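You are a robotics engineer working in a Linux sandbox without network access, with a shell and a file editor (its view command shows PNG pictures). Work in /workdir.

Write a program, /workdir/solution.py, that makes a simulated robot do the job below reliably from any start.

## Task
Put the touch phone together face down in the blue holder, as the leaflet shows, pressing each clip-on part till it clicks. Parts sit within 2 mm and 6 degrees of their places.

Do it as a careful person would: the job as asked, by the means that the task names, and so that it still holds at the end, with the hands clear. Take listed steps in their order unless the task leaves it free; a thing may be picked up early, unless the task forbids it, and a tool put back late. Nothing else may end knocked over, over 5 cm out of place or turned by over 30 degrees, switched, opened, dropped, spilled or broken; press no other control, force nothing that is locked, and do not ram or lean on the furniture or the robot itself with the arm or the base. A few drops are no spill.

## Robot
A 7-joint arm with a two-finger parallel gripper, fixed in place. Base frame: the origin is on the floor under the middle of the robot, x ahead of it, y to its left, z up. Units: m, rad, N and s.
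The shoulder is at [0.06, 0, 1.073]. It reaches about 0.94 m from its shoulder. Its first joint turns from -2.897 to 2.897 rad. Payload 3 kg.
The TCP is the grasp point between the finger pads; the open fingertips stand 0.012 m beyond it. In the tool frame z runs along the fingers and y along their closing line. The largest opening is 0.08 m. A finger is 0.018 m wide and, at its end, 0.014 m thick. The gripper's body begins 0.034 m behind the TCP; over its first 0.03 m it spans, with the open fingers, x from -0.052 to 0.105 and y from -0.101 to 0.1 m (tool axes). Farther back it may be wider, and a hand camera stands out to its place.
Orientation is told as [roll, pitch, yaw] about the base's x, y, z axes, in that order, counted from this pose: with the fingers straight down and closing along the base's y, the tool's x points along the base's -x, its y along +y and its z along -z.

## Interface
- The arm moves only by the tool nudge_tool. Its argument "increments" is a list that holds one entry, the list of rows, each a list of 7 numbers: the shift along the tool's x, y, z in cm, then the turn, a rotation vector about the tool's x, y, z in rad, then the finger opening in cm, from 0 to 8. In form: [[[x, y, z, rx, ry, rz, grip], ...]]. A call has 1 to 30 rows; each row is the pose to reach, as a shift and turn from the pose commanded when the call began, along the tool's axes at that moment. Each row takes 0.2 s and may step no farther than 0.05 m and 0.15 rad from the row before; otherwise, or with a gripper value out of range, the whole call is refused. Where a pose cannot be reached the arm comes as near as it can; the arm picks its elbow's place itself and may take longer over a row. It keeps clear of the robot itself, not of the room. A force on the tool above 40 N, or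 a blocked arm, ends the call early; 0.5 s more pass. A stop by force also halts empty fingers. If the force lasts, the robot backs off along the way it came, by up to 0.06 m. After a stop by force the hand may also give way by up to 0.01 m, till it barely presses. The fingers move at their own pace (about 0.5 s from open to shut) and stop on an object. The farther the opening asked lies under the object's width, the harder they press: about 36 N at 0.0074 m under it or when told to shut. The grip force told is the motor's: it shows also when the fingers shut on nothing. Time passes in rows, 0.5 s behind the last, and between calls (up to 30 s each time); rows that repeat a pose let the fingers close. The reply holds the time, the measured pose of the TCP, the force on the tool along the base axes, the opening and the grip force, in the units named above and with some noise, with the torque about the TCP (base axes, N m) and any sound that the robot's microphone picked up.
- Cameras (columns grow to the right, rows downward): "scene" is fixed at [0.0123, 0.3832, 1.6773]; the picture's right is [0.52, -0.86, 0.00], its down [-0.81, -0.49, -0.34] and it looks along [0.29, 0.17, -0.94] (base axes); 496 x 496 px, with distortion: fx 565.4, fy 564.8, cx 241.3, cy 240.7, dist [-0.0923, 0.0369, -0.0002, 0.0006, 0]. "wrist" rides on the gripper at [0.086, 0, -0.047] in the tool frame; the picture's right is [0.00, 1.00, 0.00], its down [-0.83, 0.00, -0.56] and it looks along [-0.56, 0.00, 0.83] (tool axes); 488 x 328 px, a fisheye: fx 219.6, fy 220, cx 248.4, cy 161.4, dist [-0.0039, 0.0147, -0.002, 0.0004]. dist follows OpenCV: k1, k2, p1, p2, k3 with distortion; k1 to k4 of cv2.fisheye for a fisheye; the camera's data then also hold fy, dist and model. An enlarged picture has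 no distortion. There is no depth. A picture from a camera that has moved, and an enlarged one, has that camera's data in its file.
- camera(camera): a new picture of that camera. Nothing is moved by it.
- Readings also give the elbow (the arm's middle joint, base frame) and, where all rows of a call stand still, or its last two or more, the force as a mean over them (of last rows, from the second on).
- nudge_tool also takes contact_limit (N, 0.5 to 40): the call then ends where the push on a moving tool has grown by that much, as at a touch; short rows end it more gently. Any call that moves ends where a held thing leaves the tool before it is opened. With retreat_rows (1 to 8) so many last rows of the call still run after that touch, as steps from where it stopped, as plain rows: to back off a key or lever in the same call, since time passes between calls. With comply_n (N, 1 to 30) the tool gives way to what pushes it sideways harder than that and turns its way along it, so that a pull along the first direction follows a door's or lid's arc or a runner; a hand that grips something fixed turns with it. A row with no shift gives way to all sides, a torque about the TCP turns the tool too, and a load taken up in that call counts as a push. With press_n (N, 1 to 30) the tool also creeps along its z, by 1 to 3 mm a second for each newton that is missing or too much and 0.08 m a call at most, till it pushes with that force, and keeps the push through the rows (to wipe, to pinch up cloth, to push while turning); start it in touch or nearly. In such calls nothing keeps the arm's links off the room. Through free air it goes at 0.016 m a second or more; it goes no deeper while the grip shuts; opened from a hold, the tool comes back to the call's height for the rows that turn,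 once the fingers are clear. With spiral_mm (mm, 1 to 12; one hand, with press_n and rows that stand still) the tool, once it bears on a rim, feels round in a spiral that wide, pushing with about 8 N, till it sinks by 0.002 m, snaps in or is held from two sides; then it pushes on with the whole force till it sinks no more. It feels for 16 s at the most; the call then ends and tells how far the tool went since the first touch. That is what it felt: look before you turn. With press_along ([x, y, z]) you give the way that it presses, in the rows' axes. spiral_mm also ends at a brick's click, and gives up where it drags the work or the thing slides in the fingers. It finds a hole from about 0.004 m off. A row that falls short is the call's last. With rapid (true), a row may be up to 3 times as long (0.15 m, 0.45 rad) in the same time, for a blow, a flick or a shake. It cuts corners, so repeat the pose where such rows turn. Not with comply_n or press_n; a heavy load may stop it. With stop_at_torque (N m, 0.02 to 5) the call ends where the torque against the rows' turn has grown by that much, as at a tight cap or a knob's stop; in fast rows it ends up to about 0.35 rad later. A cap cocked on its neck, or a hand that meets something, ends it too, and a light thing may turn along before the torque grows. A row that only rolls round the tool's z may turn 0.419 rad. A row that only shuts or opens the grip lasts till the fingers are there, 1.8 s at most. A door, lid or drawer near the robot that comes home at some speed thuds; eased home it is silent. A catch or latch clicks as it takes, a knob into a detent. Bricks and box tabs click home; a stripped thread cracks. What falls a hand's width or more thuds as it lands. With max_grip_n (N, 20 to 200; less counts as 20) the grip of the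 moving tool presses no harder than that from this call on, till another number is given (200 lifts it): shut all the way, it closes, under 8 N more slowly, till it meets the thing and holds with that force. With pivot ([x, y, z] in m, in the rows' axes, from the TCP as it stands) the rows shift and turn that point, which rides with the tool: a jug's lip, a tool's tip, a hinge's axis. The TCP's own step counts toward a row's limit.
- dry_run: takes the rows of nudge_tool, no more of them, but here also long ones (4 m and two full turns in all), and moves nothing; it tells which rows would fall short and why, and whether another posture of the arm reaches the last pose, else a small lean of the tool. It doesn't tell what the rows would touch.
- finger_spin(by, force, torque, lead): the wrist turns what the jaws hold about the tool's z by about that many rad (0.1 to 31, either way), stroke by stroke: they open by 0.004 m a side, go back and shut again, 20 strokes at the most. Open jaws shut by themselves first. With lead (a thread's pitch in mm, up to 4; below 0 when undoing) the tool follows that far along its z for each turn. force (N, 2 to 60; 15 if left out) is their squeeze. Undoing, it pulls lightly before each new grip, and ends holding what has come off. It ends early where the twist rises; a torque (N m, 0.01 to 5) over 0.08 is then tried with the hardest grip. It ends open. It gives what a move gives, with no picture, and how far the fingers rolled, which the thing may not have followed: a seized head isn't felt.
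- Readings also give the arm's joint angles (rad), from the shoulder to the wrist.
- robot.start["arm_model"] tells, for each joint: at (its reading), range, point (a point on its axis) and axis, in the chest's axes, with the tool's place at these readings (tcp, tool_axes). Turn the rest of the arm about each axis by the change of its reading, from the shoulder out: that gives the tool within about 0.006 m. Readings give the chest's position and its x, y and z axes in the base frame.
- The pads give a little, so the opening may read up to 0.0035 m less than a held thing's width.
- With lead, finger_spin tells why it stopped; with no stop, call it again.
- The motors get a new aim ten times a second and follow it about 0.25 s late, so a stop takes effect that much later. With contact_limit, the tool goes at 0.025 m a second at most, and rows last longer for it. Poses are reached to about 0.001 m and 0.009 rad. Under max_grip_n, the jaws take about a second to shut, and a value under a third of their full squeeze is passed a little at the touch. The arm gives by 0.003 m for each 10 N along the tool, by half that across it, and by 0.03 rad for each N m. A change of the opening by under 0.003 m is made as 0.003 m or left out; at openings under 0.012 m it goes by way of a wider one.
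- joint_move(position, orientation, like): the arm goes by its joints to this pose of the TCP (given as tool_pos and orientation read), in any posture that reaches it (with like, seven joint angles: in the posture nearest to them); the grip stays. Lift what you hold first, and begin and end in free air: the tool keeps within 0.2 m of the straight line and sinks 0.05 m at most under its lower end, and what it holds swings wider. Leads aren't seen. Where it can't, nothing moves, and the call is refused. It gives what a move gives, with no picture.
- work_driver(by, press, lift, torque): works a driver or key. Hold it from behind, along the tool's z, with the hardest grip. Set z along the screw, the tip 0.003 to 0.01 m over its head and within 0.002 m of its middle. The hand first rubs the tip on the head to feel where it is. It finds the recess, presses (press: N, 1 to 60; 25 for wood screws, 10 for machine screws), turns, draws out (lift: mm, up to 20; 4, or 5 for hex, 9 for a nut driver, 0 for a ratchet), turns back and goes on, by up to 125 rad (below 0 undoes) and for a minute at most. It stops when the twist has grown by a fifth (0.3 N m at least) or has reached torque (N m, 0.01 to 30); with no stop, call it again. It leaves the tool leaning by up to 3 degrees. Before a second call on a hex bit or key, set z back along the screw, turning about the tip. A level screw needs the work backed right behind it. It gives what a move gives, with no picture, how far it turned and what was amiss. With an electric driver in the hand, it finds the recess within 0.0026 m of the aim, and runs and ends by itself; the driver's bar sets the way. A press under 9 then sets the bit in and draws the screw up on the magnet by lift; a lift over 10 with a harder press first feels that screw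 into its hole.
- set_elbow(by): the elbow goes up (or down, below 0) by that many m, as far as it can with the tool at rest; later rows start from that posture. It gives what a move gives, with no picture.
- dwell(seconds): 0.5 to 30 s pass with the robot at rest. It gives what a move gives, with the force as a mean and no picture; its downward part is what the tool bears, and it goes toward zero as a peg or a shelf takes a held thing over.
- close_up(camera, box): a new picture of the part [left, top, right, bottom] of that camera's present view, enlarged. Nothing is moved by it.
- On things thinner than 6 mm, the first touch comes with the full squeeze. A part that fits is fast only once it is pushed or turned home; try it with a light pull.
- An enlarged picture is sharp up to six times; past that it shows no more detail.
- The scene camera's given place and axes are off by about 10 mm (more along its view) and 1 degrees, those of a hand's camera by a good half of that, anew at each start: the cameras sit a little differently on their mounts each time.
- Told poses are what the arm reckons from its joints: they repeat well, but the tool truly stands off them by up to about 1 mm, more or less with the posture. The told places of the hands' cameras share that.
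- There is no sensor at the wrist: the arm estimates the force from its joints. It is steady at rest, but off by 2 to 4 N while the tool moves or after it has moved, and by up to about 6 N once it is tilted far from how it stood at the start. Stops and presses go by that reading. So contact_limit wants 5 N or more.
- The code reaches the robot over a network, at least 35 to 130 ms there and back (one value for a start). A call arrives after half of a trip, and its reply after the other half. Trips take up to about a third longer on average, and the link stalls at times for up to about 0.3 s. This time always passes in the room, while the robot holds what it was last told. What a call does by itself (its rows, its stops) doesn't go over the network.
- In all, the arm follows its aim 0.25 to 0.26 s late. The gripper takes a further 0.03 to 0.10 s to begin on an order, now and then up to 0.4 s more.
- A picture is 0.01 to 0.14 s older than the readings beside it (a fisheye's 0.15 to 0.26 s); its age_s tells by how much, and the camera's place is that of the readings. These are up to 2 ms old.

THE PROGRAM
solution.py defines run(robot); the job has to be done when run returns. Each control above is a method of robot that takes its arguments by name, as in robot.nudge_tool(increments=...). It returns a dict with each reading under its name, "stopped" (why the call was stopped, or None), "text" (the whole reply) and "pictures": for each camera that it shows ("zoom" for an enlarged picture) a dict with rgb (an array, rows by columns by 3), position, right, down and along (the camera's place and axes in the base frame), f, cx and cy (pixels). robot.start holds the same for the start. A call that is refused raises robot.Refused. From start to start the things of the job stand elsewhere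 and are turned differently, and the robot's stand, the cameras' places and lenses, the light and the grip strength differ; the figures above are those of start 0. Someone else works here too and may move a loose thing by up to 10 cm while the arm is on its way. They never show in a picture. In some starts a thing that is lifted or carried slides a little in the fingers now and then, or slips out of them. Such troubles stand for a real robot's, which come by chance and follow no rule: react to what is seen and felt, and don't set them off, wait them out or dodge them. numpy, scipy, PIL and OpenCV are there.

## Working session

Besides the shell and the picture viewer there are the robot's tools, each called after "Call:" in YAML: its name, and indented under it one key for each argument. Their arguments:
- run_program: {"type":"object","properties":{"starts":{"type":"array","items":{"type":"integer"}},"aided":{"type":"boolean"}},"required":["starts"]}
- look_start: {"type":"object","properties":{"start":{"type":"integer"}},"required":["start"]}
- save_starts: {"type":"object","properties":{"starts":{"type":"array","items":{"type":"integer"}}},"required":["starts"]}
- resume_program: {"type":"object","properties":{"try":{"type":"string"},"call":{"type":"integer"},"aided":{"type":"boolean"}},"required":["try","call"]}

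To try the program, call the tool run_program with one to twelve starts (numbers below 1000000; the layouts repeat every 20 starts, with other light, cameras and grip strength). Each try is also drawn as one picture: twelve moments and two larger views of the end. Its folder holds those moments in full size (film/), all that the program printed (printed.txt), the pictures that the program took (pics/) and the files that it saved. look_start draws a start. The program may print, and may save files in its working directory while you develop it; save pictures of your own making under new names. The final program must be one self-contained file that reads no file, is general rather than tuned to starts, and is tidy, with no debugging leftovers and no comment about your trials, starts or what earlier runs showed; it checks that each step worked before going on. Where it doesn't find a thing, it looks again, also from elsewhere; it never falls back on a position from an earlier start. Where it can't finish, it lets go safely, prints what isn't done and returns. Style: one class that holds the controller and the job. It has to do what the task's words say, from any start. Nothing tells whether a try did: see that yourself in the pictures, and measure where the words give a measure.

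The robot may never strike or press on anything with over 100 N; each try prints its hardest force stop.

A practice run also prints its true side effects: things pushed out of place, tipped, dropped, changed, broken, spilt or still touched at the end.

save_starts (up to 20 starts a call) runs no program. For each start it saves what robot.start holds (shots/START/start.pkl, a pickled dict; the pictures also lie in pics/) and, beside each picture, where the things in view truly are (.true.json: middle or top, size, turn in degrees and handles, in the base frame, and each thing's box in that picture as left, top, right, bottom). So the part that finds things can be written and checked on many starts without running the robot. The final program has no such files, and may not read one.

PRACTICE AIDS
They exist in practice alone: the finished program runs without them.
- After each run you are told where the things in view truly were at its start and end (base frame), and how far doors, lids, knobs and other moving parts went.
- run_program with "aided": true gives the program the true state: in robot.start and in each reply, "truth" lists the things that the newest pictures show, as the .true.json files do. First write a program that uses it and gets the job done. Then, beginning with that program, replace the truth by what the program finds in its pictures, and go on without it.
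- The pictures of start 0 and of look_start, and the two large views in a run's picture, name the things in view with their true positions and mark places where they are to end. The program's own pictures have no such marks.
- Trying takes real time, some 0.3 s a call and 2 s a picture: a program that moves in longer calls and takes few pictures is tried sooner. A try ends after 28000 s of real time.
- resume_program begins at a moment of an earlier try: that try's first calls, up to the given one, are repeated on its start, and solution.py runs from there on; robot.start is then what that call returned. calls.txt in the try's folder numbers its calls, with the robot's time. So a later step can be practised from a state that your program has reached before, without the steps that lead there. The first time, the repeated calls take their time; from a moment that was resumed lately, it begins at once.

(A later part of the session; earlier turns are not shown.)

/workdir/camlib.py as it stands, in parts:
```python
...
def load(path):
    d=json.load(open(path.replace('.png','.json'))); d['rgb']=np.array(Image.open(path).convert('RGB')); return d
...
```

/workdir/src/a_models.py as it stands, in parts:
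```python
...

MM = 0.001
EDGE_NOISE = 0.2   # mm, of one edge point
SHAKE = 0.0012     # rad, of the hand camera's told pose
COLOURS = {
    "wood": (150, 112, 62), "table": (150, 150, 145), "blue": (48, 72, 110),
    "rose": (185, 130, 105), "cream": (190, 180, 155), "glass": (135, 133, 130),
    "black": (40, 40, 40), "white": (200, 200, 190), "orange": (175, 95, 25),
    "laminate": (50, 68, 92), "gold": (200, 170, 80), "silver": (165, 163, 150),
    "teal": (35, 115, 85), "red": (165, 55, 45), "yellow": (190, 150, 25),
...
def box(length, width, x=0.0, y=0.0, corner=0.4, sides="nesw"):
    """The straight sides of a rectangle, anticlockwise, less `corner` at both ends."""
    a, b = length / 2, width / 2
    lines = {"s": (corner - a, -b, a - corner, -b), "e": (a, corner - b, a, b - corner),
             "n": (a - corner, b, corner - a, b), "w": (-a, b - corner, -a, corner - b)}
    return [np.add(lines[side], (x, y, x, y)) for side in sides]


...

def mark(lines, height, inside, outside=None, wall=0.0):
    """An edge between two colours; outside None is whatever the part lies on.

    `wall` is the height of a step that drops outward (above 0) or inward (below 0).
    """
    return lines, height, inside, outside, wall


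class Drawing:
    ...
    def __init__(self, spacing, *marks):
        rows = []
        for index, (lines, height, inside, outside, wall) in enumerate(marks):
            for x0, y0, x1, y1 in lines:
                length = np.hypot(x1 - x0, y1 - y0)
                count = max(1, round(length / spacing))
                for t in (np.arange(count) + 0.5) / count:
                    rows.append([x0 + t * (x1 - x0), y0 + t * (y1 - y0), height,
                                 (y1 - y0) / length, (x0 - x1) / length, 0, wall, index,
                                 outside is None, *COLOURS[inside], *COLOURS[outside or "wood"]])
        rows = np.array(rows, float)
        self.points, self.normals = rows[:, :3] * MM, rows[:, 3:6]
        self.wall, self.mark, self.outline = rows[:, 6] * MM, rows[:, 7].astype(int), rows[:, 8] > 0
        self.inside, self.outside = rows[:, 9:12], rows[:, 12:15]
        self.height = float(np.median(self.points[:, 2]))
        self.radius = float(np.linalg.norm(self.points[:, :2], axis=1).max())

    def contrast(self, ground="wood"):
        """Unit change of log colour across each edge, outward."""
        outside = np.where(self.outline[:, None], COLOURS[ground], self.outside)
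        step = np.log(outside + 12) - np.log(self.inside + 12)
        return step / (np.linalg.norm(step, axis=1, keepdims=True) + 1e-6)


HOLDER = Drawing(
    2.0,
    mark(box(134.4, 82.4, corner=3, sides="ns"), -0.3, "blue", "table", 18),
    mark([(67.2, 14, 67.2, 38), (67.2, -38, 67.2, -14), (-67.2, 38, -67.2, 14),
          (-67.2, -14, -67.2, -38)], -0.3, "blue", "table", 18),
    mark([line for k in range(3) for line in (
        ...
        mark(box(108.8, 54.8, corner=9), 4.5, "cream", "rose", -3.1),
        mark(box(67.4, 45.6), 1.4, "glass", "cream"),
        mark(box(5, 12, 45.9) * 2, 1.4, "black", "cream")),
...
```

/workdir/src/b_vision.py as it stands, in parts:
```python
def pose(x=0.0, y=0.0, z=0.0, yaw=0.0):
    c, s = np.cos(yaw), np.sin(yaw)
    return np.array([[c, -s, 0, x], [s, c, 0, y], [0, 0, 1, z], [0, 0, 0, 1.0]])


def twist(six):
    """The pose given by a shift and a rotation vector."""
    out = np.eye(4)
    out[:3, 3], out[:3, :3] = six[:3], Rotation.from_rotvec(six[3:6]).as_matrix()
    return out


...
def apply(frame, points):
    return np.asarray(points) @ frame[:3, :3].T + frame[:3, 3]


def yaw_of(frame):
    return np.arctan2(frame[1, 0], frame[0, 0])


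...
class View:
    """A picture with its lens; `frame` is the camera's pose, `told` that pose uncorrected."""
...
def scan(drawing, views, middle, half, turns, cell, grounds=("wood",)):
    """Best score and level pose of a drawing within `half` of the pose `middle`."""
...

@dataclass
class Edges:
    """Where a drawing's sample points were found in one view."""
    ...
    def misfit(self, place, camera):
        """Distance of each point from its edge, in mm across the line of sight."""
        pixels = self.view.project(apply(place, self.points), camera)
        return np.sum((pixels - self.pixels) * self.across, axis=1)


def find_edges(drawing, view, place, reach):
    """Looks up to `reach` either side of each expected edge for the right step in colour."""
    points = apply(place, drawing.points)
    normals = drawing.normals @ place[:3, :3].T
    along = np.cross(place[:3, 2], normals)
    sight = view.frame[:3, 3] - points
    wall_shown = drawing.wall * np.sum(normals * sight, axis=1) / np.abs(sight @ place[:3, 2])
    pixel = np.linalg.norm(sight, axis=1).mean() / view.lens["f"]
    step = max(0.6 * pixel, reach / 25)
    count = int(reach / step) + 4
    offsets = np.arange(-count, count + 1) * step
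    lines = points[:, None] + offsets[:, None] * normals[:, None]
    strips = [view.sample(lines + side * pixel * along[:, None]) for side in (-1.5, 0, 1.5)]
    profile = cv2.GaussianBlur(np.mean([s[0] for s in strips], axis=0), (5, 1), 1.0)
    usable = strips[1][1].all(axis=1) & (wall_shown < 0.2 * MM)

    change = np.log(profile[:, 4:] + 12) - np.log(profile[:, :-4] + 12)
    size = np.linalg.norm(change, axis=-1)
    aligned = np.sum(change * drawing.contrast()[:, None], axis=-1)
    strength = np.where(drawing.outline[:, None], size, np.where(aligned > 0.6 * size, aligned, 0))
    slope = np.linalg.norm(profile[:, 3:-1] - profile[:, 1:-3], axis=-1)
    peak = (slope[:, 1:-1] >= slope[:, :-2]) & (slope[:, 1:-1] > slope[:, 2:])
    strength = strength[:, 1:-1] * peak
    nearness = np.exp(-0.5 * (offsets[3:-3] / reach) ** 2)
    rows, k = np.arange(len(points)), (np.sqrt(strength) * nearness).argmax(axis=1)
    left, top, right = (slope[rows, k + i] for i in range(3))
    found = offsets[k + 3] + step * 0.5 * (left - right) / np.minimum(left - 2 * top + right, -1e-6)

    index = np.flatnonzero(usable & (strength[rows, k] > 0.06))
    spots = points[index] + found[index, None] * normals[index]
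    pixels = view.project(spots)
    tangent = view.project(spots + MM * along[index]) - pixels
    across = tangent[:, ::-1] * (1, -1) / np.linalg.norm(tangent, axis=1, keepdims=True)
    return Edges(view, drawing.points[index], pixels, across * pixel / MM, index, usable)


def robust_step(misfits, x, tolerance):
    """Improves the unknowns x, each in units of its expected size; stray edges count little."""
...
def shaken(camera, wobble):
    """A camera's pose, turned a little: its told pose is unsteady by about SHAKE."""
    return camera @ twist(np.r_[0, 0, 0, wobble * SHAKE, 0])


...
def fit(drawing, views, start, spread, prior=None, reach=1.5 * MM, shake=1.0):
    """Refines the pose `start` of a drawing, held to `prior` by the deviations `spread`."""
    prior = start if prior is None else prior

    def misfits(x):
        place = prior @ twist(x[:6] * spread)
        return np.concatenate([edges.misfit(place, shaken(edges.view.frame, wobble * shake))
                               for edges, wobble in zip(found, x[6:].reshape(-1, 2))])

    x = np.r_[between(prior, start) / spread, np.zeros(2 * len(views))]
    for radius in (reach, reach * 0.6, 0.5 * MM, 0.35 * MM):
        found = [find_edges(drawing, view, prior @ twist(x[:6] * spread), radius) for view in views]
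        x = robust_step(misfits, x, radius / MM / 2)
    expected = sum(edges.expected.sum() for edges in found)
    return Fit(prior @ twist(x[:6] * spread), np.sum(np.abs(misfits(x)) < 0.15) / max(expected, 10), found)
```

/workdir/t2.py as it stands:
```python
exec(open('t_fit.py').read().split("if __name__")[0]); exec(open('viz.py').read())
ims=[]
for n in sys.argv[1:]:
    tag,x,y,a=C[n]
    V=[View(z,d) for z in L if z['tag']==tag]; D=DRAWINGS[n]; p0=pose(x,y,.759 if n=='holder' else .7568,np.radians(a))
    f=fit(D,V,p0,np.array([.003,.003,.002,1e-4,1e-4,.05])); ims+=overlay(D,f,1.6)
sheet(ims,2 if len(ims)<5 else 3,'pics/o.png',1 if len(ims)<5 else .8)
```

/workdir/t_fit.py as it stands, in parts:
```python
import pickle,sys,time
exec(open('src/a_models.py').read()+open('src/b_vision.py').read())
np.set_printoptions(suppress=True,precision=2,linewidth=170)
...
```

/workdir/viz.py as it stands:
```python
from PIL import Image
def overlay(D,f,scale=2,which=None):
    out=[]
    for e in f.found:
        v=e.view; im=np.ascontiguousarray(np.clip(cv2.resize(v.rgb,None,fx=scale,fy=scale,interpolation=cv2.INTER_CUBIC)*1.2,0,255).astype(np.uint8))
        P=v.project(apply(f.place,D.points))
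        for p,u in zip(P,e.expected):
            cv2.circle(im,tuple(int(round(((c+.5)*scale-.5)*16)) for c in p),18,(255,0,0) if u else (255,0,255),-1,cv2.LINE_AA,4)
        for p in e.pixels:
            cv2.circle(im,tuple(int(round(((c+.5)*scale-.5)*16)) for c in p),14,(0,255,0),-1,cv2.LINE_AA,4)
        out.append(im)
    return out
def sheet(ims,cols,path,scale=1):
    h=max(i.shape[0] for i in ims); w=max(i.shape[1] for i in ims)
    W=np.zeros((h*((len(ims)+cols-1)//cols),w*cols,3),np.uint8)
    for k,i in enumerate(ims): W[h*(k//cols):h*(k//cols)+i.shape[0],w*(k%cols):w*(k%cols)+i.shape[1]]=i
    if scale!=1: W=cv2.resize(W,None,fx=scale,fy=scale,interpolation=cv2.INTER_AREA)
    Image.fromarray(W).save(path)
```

View /workdir/pics/o.png

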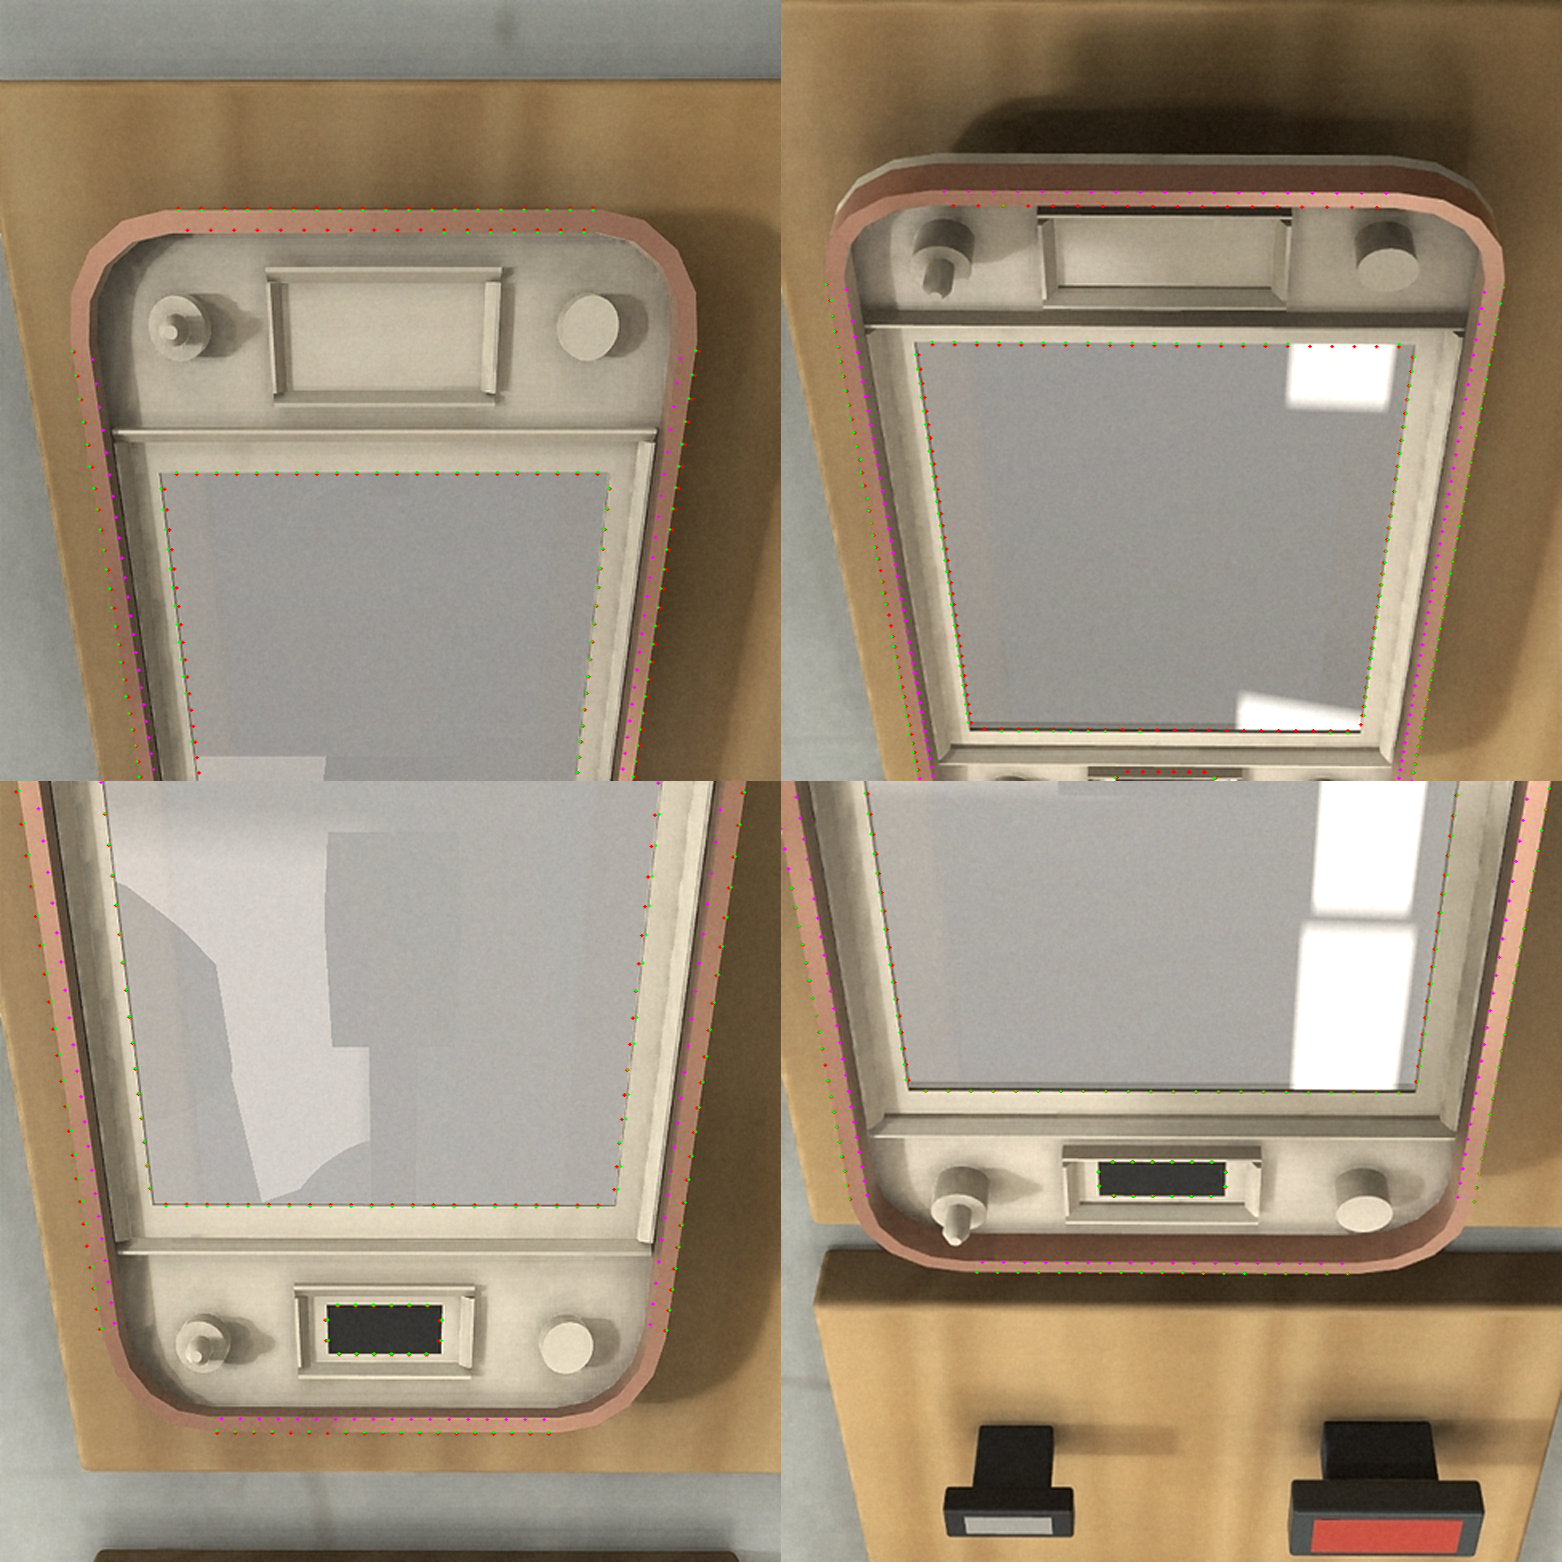

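```bash
cd /workdir && python3 t2.py holder
```

```text
(no output)
```

View /workdir/pics/o.png

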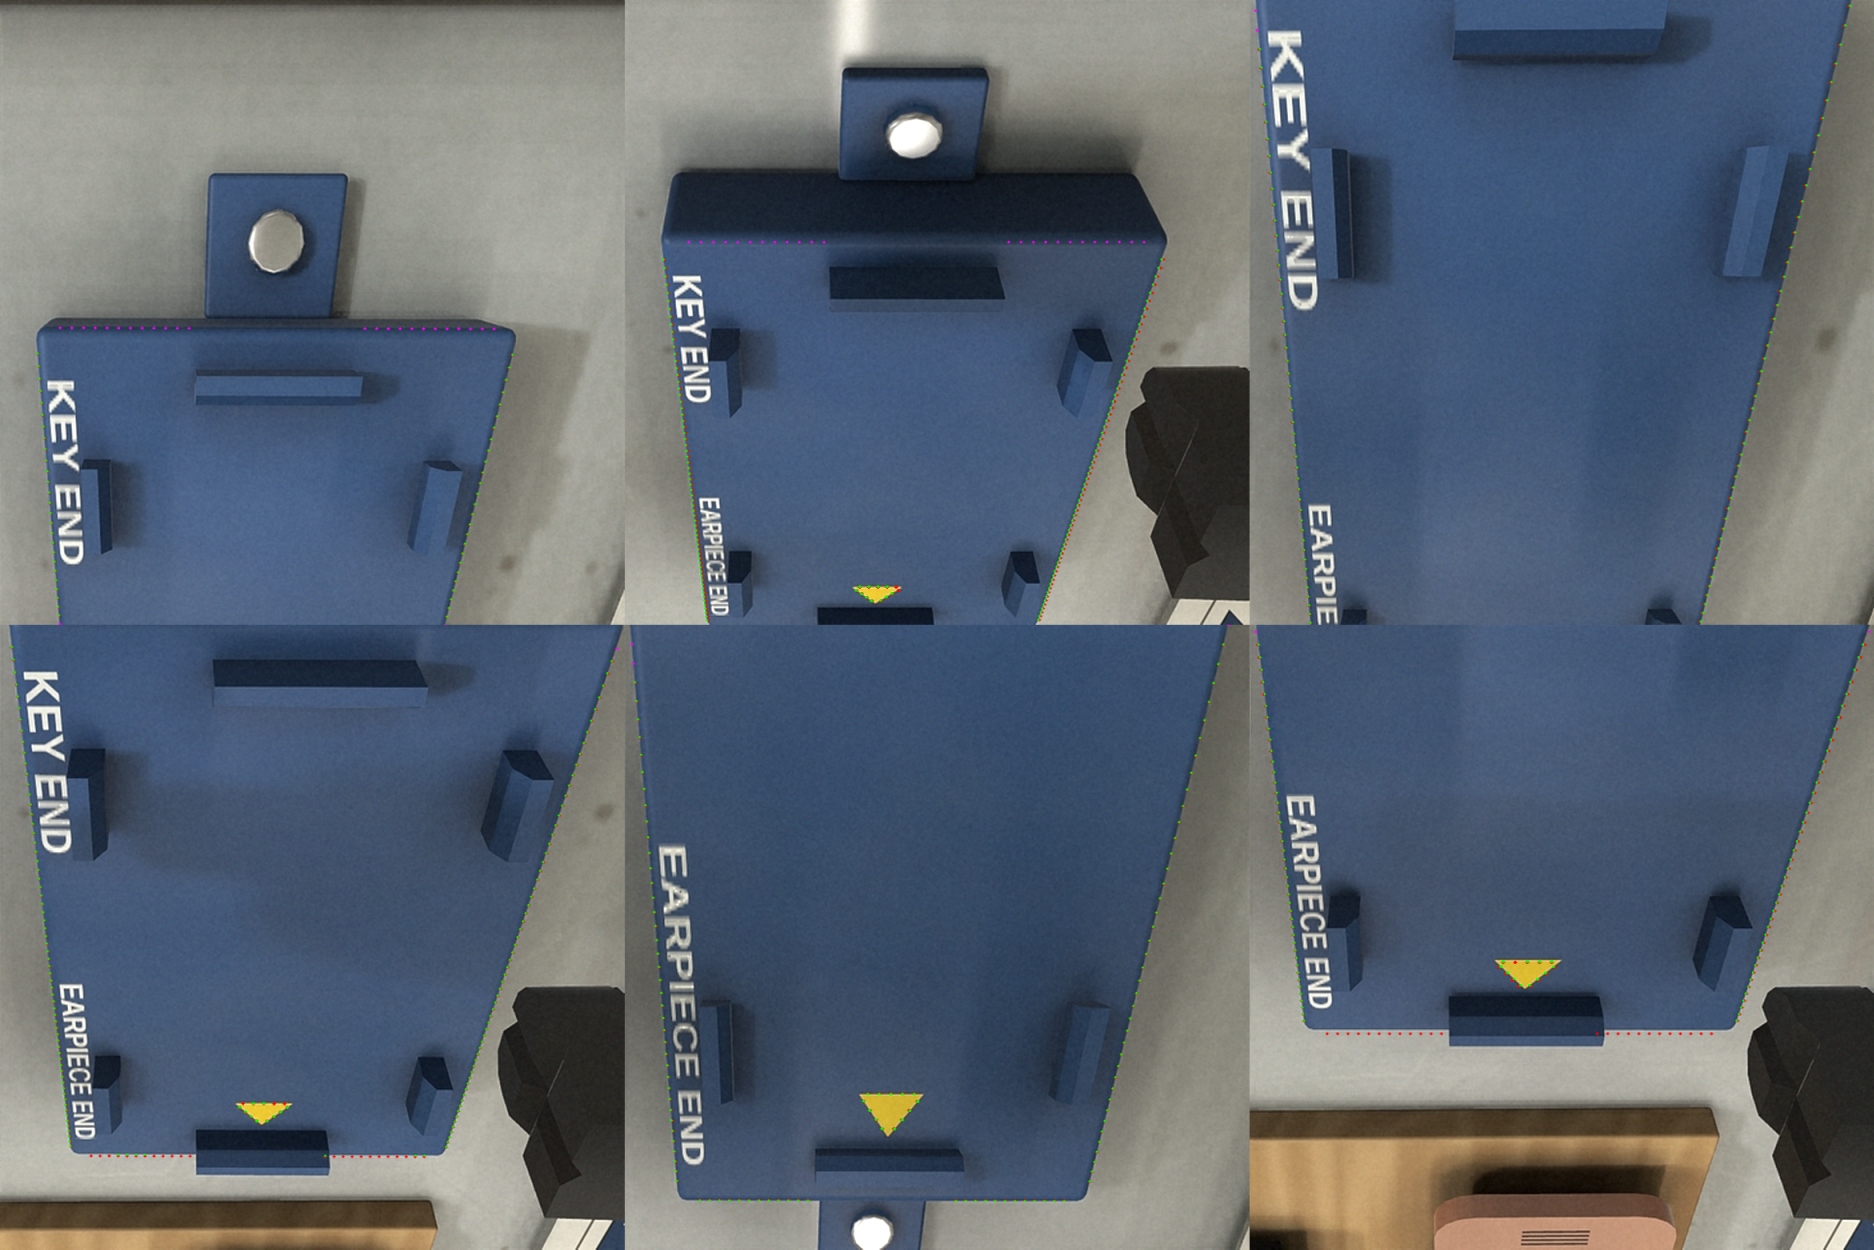

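```bash
cd /workdir && python3 - <<'E'
s=open('src/a_models.py').read()
s=s.replace('''def mark(lines, height, inside, outside=None, wall=0.0):
    """An edge between two colours; outside None is whatever the part lies on.

    `wall` is the height of a step that drops outward (above 0) or inward (below 0).
    """
    return lines, height, inside, outside, wall
''','''def mark(lines, height, inside, outside=None, wall=0.0, bevel=0.0, glossy=False):
    """An edge between two colours; outside None is whatever the part lies on.

    `wall` is the height of a step that drops outward (above 0) or inward (below 0), `bevel`
    the radius that rounds it. On a glossy face, reflections may change the colour.
    """
    return lines, height, inside, outside, wall, bevel, glossy
''')
s=s.replace('''        for index, (lines, height, inside, outside, wall) in enumerate(marks):''','''        for index, (lines, height, inside, outside, wall, bevel, glossy) in enumerate(marks):''')
s=s.replace('''(y1 - y0) / length, (x0 - x1) / length, 0, wall, index,
                                 outside is None, *COLOURS[inside], *COLOURS[outside or "wood"]])''','''(y1 - y0) / length, (x0 - x1) / length, 0, wall, bevel, index,
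                                 outside is None, outside is None or glossy,
                                 *COLOURS[inside], *COLOURS[outside or "wood"]])''')
s=s.replace('''        self.wall, self.mark, self.outline = rows[:, 6] * MM, rows[:, 7].astype(int), rows[:, 8] > 0
        self.inside, self.outside = rows[:, 9:12], rows[:, 12:15]''','''        self.wall, self.bevel, self.mark = rows[:, 6] * MM, rows[:, 7] * MM, rows[:, 8].astype(int)
        self.outline, self.any_colour = rows[:, 9] > 0, rows[:, 10] > 0
        self.inside, self.outside = rows[:, 11:14], rows[:, 14:17]''')
s=s.replace('''    mark(box(134.4, 82.4, corner=3, sides="ns"), -0.3, "blue", "table", 18),''','''    mark(box(134.4, 82.4, corner=3, sides="ns"), 0, "blue", "table", 18, 1.5),''')
s=s.replace('''(-67.2, -14, -67.2, -38)], -0.3, "blue", "table", 18),''','''(-67.2, -14, -67.2, -38)], 0, "blue", "table", 18, 1.5),''')
s=s.replace('''mark(box(67.4, 45.6), 1.4, "glass", "cream"),''','''mark(box(67.9, 45.8), 1.4, "glass", "cream", glossy=True),''')
s=s.replace('''    def contrast(self, ground''','''    def seen_from(self, eye):
        """The sample points, moved round their bevels to where an eye at that place sees them."""
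        sight = eye - self.points
        tilt = np.arctan2(-np.sum(sight * self.normals, axis=1), sight[:, 2])[:, None]
        return self.points + self.bevel[:, None] * (
            (np.cos(tilt) - 1) * self.normals + (np.sin(tilt) - 1) * UP)

    def contrast(self, ground''')
s=s.replace("MM = 0.001\n","MM = 0.001\nUP = np.array([0, 0, 1.0])\n")
open('src/a_models.py','w').write(s)
s=open('src/b_vision.py').read()
s=s.replace("    points = apply(place, drawing.points)\n    normals","    own = drawing.seen_from(apply(np.linalg.inv(place), view.frame[:3, 3]))\n    points = apply(place, own)\n    normals")
s=s.replace("Edges(view, drawing.points[index],","Edges(view, own[index],")
s=s.replace("np.where(drawing.outline[:, None], size,","np.where(drawing.any_colour[:, None], size,")
s=s.replace('''@dataclass
class Fit:''','''def calibrate(drawing, views, place):
    """The hand camera's mounting error, and the pose of a level thing of known height."""
    spread = np.array([5 * MM] * 3 + [0.012] * 3 + [10 * MM, 10 * MM, 0.02 * MM, 0.002, 0.002, 0.05])

    def unpack(x):
        return twist(x[:6] * spread[:6]), place @ twist(x[6:12] * spread[6:])

    def misfits(x):
        correction, spot = unpack(x)
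        return np.concatenate([edges.misfit(spot, shaken(edges.view.told @ correction, wobble))
                               for edges, wobble in zip(found, x[12:].reshape(-1, 2))])

    x = np.zeros(12 + 2 * len(views))
    found = []
    for view in views:
        _, near = scan(drawing, [view], place, (0.025, 0.025), np.radians([-3, -1.5, 0, 1.5, 3]), MM)
        near = fit(drawing, [view], near, np.array([3 * MM, 3 * MM, 6 * MM, 0.015, 0.015, 0.04]),
                   reach=4 * MM)
        found += near.found
    for tolerance in (5, 1, 0.3):
        x = robust_step(misfits, x, tolerance)
    for radius in (1.0, 0.5, 0.35):
        correction, spot = unpack(x)
        for view in views:
            view.frame = view.told @ correction
        found = [find_edges(drawing, view, spot, radius * MM) for view in views]
        x = robust_step(misfits, x, radius / 2)
    correction, spot = unpack(x)
    return correction, Fit(spot, agreement(found, misfits(x)), found)


def agreement(found, misfits):
    """The share of the edges in view that were found where they should be."""
    return np.sum(np.abs(misfits) < 0.2) / max(sum(edges.expected.sum() for edges in found), 10)


@dataclass
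class Fit:''')
s=s.replace('''    expected = sum(edges.expected.sum() for edges in found)
    return Fit(prior @ twist(x[:6] * spread), np.sum(np.abs(misfits(x)) < 0.15) / max(expected, 10), found)''','''    return Fit(prior @ twist(x[:6] * spread), agreement(found, misfits(x)), found)''')
open('src/b_vision.py','w').write(s)
E
python3 t_fit.py | grep -A4 -E "^(holder|touch)"
cat > t_hold0.py <<'E'
import pickle,time
exec(open('src/a_models.py').read()+open('src/b_vision.py').read())
np.set_printoptions(suppress=True,precision=3,linewidth=170)
import json,glob
for k in range(20):
    S=pickle.load(open(f'shots/{k}/start.pkl','rb'))
    T={t['name']:t for t in json.load(open(glob.glob(f'shots/{k}/pics/*scene.true.json')[0]))} if 0 else None
    for cam in ('scene','wrist'):
        v=View(S['pictures'][cam]); t=time.time()
        sc,p=scan(HOLDER,[v],pose(.4,.35,.758),(.45,.55),np.radians(np.arange(-180,180,6)),.004)
        print(k,cam,'%.2f'%sc,p[:2,3],round(np.degrees(yaw_of(p))),'%.1f'%(time.time()-t),end=' | ')
    print()
E
python3 t_hold0.py
```

```text
touch panel scan 0.39 [-0.  1.  0.] fit q 0.73 [0.19 0.17 0.13 1.45] 0.01 0.06 s
      0  e[-0.07 -0.11] w[-0.28] n[-0.16 0.04 0.17 -0.04] s[0.02 0.06 -0.29 -0.03]
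      1  e[] w[-0.37 0.01] n[] s[]
      2  e[0.26 0.03 -0.22] w[-0.18 0.08] n[-0.08 0.08 0.29 0.07] s[0.18 0.11 -0.19 0.04]
      3  e[0.02 0.01] w[0.01 0.01] n[-0.13 0.15 -0.07] s[0.21 -0.15 0.11]
--
holder scan 0.65 [-1.  0.  0.] fit q 0.52 [-0.58 -0.25  1.44 -0.88] 0.02 0.05 s
      0  e[] w[] n[0.19 -0.22 0.33 0.01 0.12 -0.12] s[0.05 0.28 -0.12 0.03 0.03 -0.11]
      1  e[0.29] w[] n[] s[]
      2  e[] w[0.65 0.03] n[0.46 0.02] s[-0.04]
0 scene 0.61 [0.252 0.822] -48 1.1 | 0 wrist 0.58 [ 0.672 -0.034] 132 1.1 | 
1 scene 0.63 [0.704 0.182] -90 1.1 | 1 wrist 0.54 [0.812 0.05 ] -150 1.1 | 
2 scene 0.62 [0.46  0.618] -42 1.1 | 2 wrist 0.54 [ 0.728 -0.134] 144 1.1 | 
3 scene 0.71 [0.228 0.686] -42 1.1 | 3 wrist 0.59 [0.268 0.066] -42 1.1 | 
4 scene 0.61 [0.288 0.774] -48 1.1 | 4 wrist 0.54 [ 0.584 -0.178] 144 1.2 | 
5 scene 0.59 [0.244 0.71 ] -48 1.2 | 5 wrist 0.69 [0.232 0.682] -42 1.2 | 
6 scene 0.61 [0.32  0.786] -48 1.2 | 6 wrist 0.61 [0.384 0.598] -42 1.2 | 
7 scene 0.69 [0.236 0.69 ] -42 1.1 | 7 wrist 0.55 [0.496 0.026] 156 1.1 | 
8 scene 0.64 [0.332 0.634] -42 1.1 | 8 wrist 0.59 [0.34  0.642] -42 1.2 | 
9 scene 0.61 [0.24  0.838] -48 1.2 | 9 wrist 0.51 [0.844 0.63 ] -156 1.1 | 
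10 scene 0.58 [0.264 0.662] -42 1.2 | 10 wrist 0.58 [ 0.584 -0.01 ] -48 1.1 | 
11 scene 0.66 [0.372 0.702] -42 1.1 | 11 wrist 0.54 [0.336 0.346] -30 1.1 | 
12 scene 0.70 [0.292 0.674] -42 1.2 | 12 wrist 0.54 [ 0.484 -0.122] 138 1.2 | 
13 scene 0.61 [0.28 0.65] -48 1.1 | 13 wrist 0.54 [0.244 0.282] -30 1.1 | 
14 scene 0.59 [0.32  0.862] -48 1.1 | 14 wrist 0.63 [0.38  0.682] -42 1.1 | 
15 scene 0.56 [0.44  0.566] -48 1.1 | 15 wrist 0.61 [0.376 0.542] -42 1.2 | 
16 scene 0.64 [0.344 0.586] -42 1.2 | 16 wrist 0.63 [0.344 0.582] -42 1.2 | 
17 scene 0.63 [0.7  0.33] -90 1.2 | 17 wrist 0.56 [0.748 0.47 ] -84 1.2 | 
18 scene 0.62 [0.304 0.854] -48 1.2 | 18 wrist 0.55 [0.444 0.678] -150 1.2 | 
19 scene 0.58 [0.484 0.694] -48 1.3 | 19 wrist 0.54 [0.36  0.846] -48 1.3 | 
```

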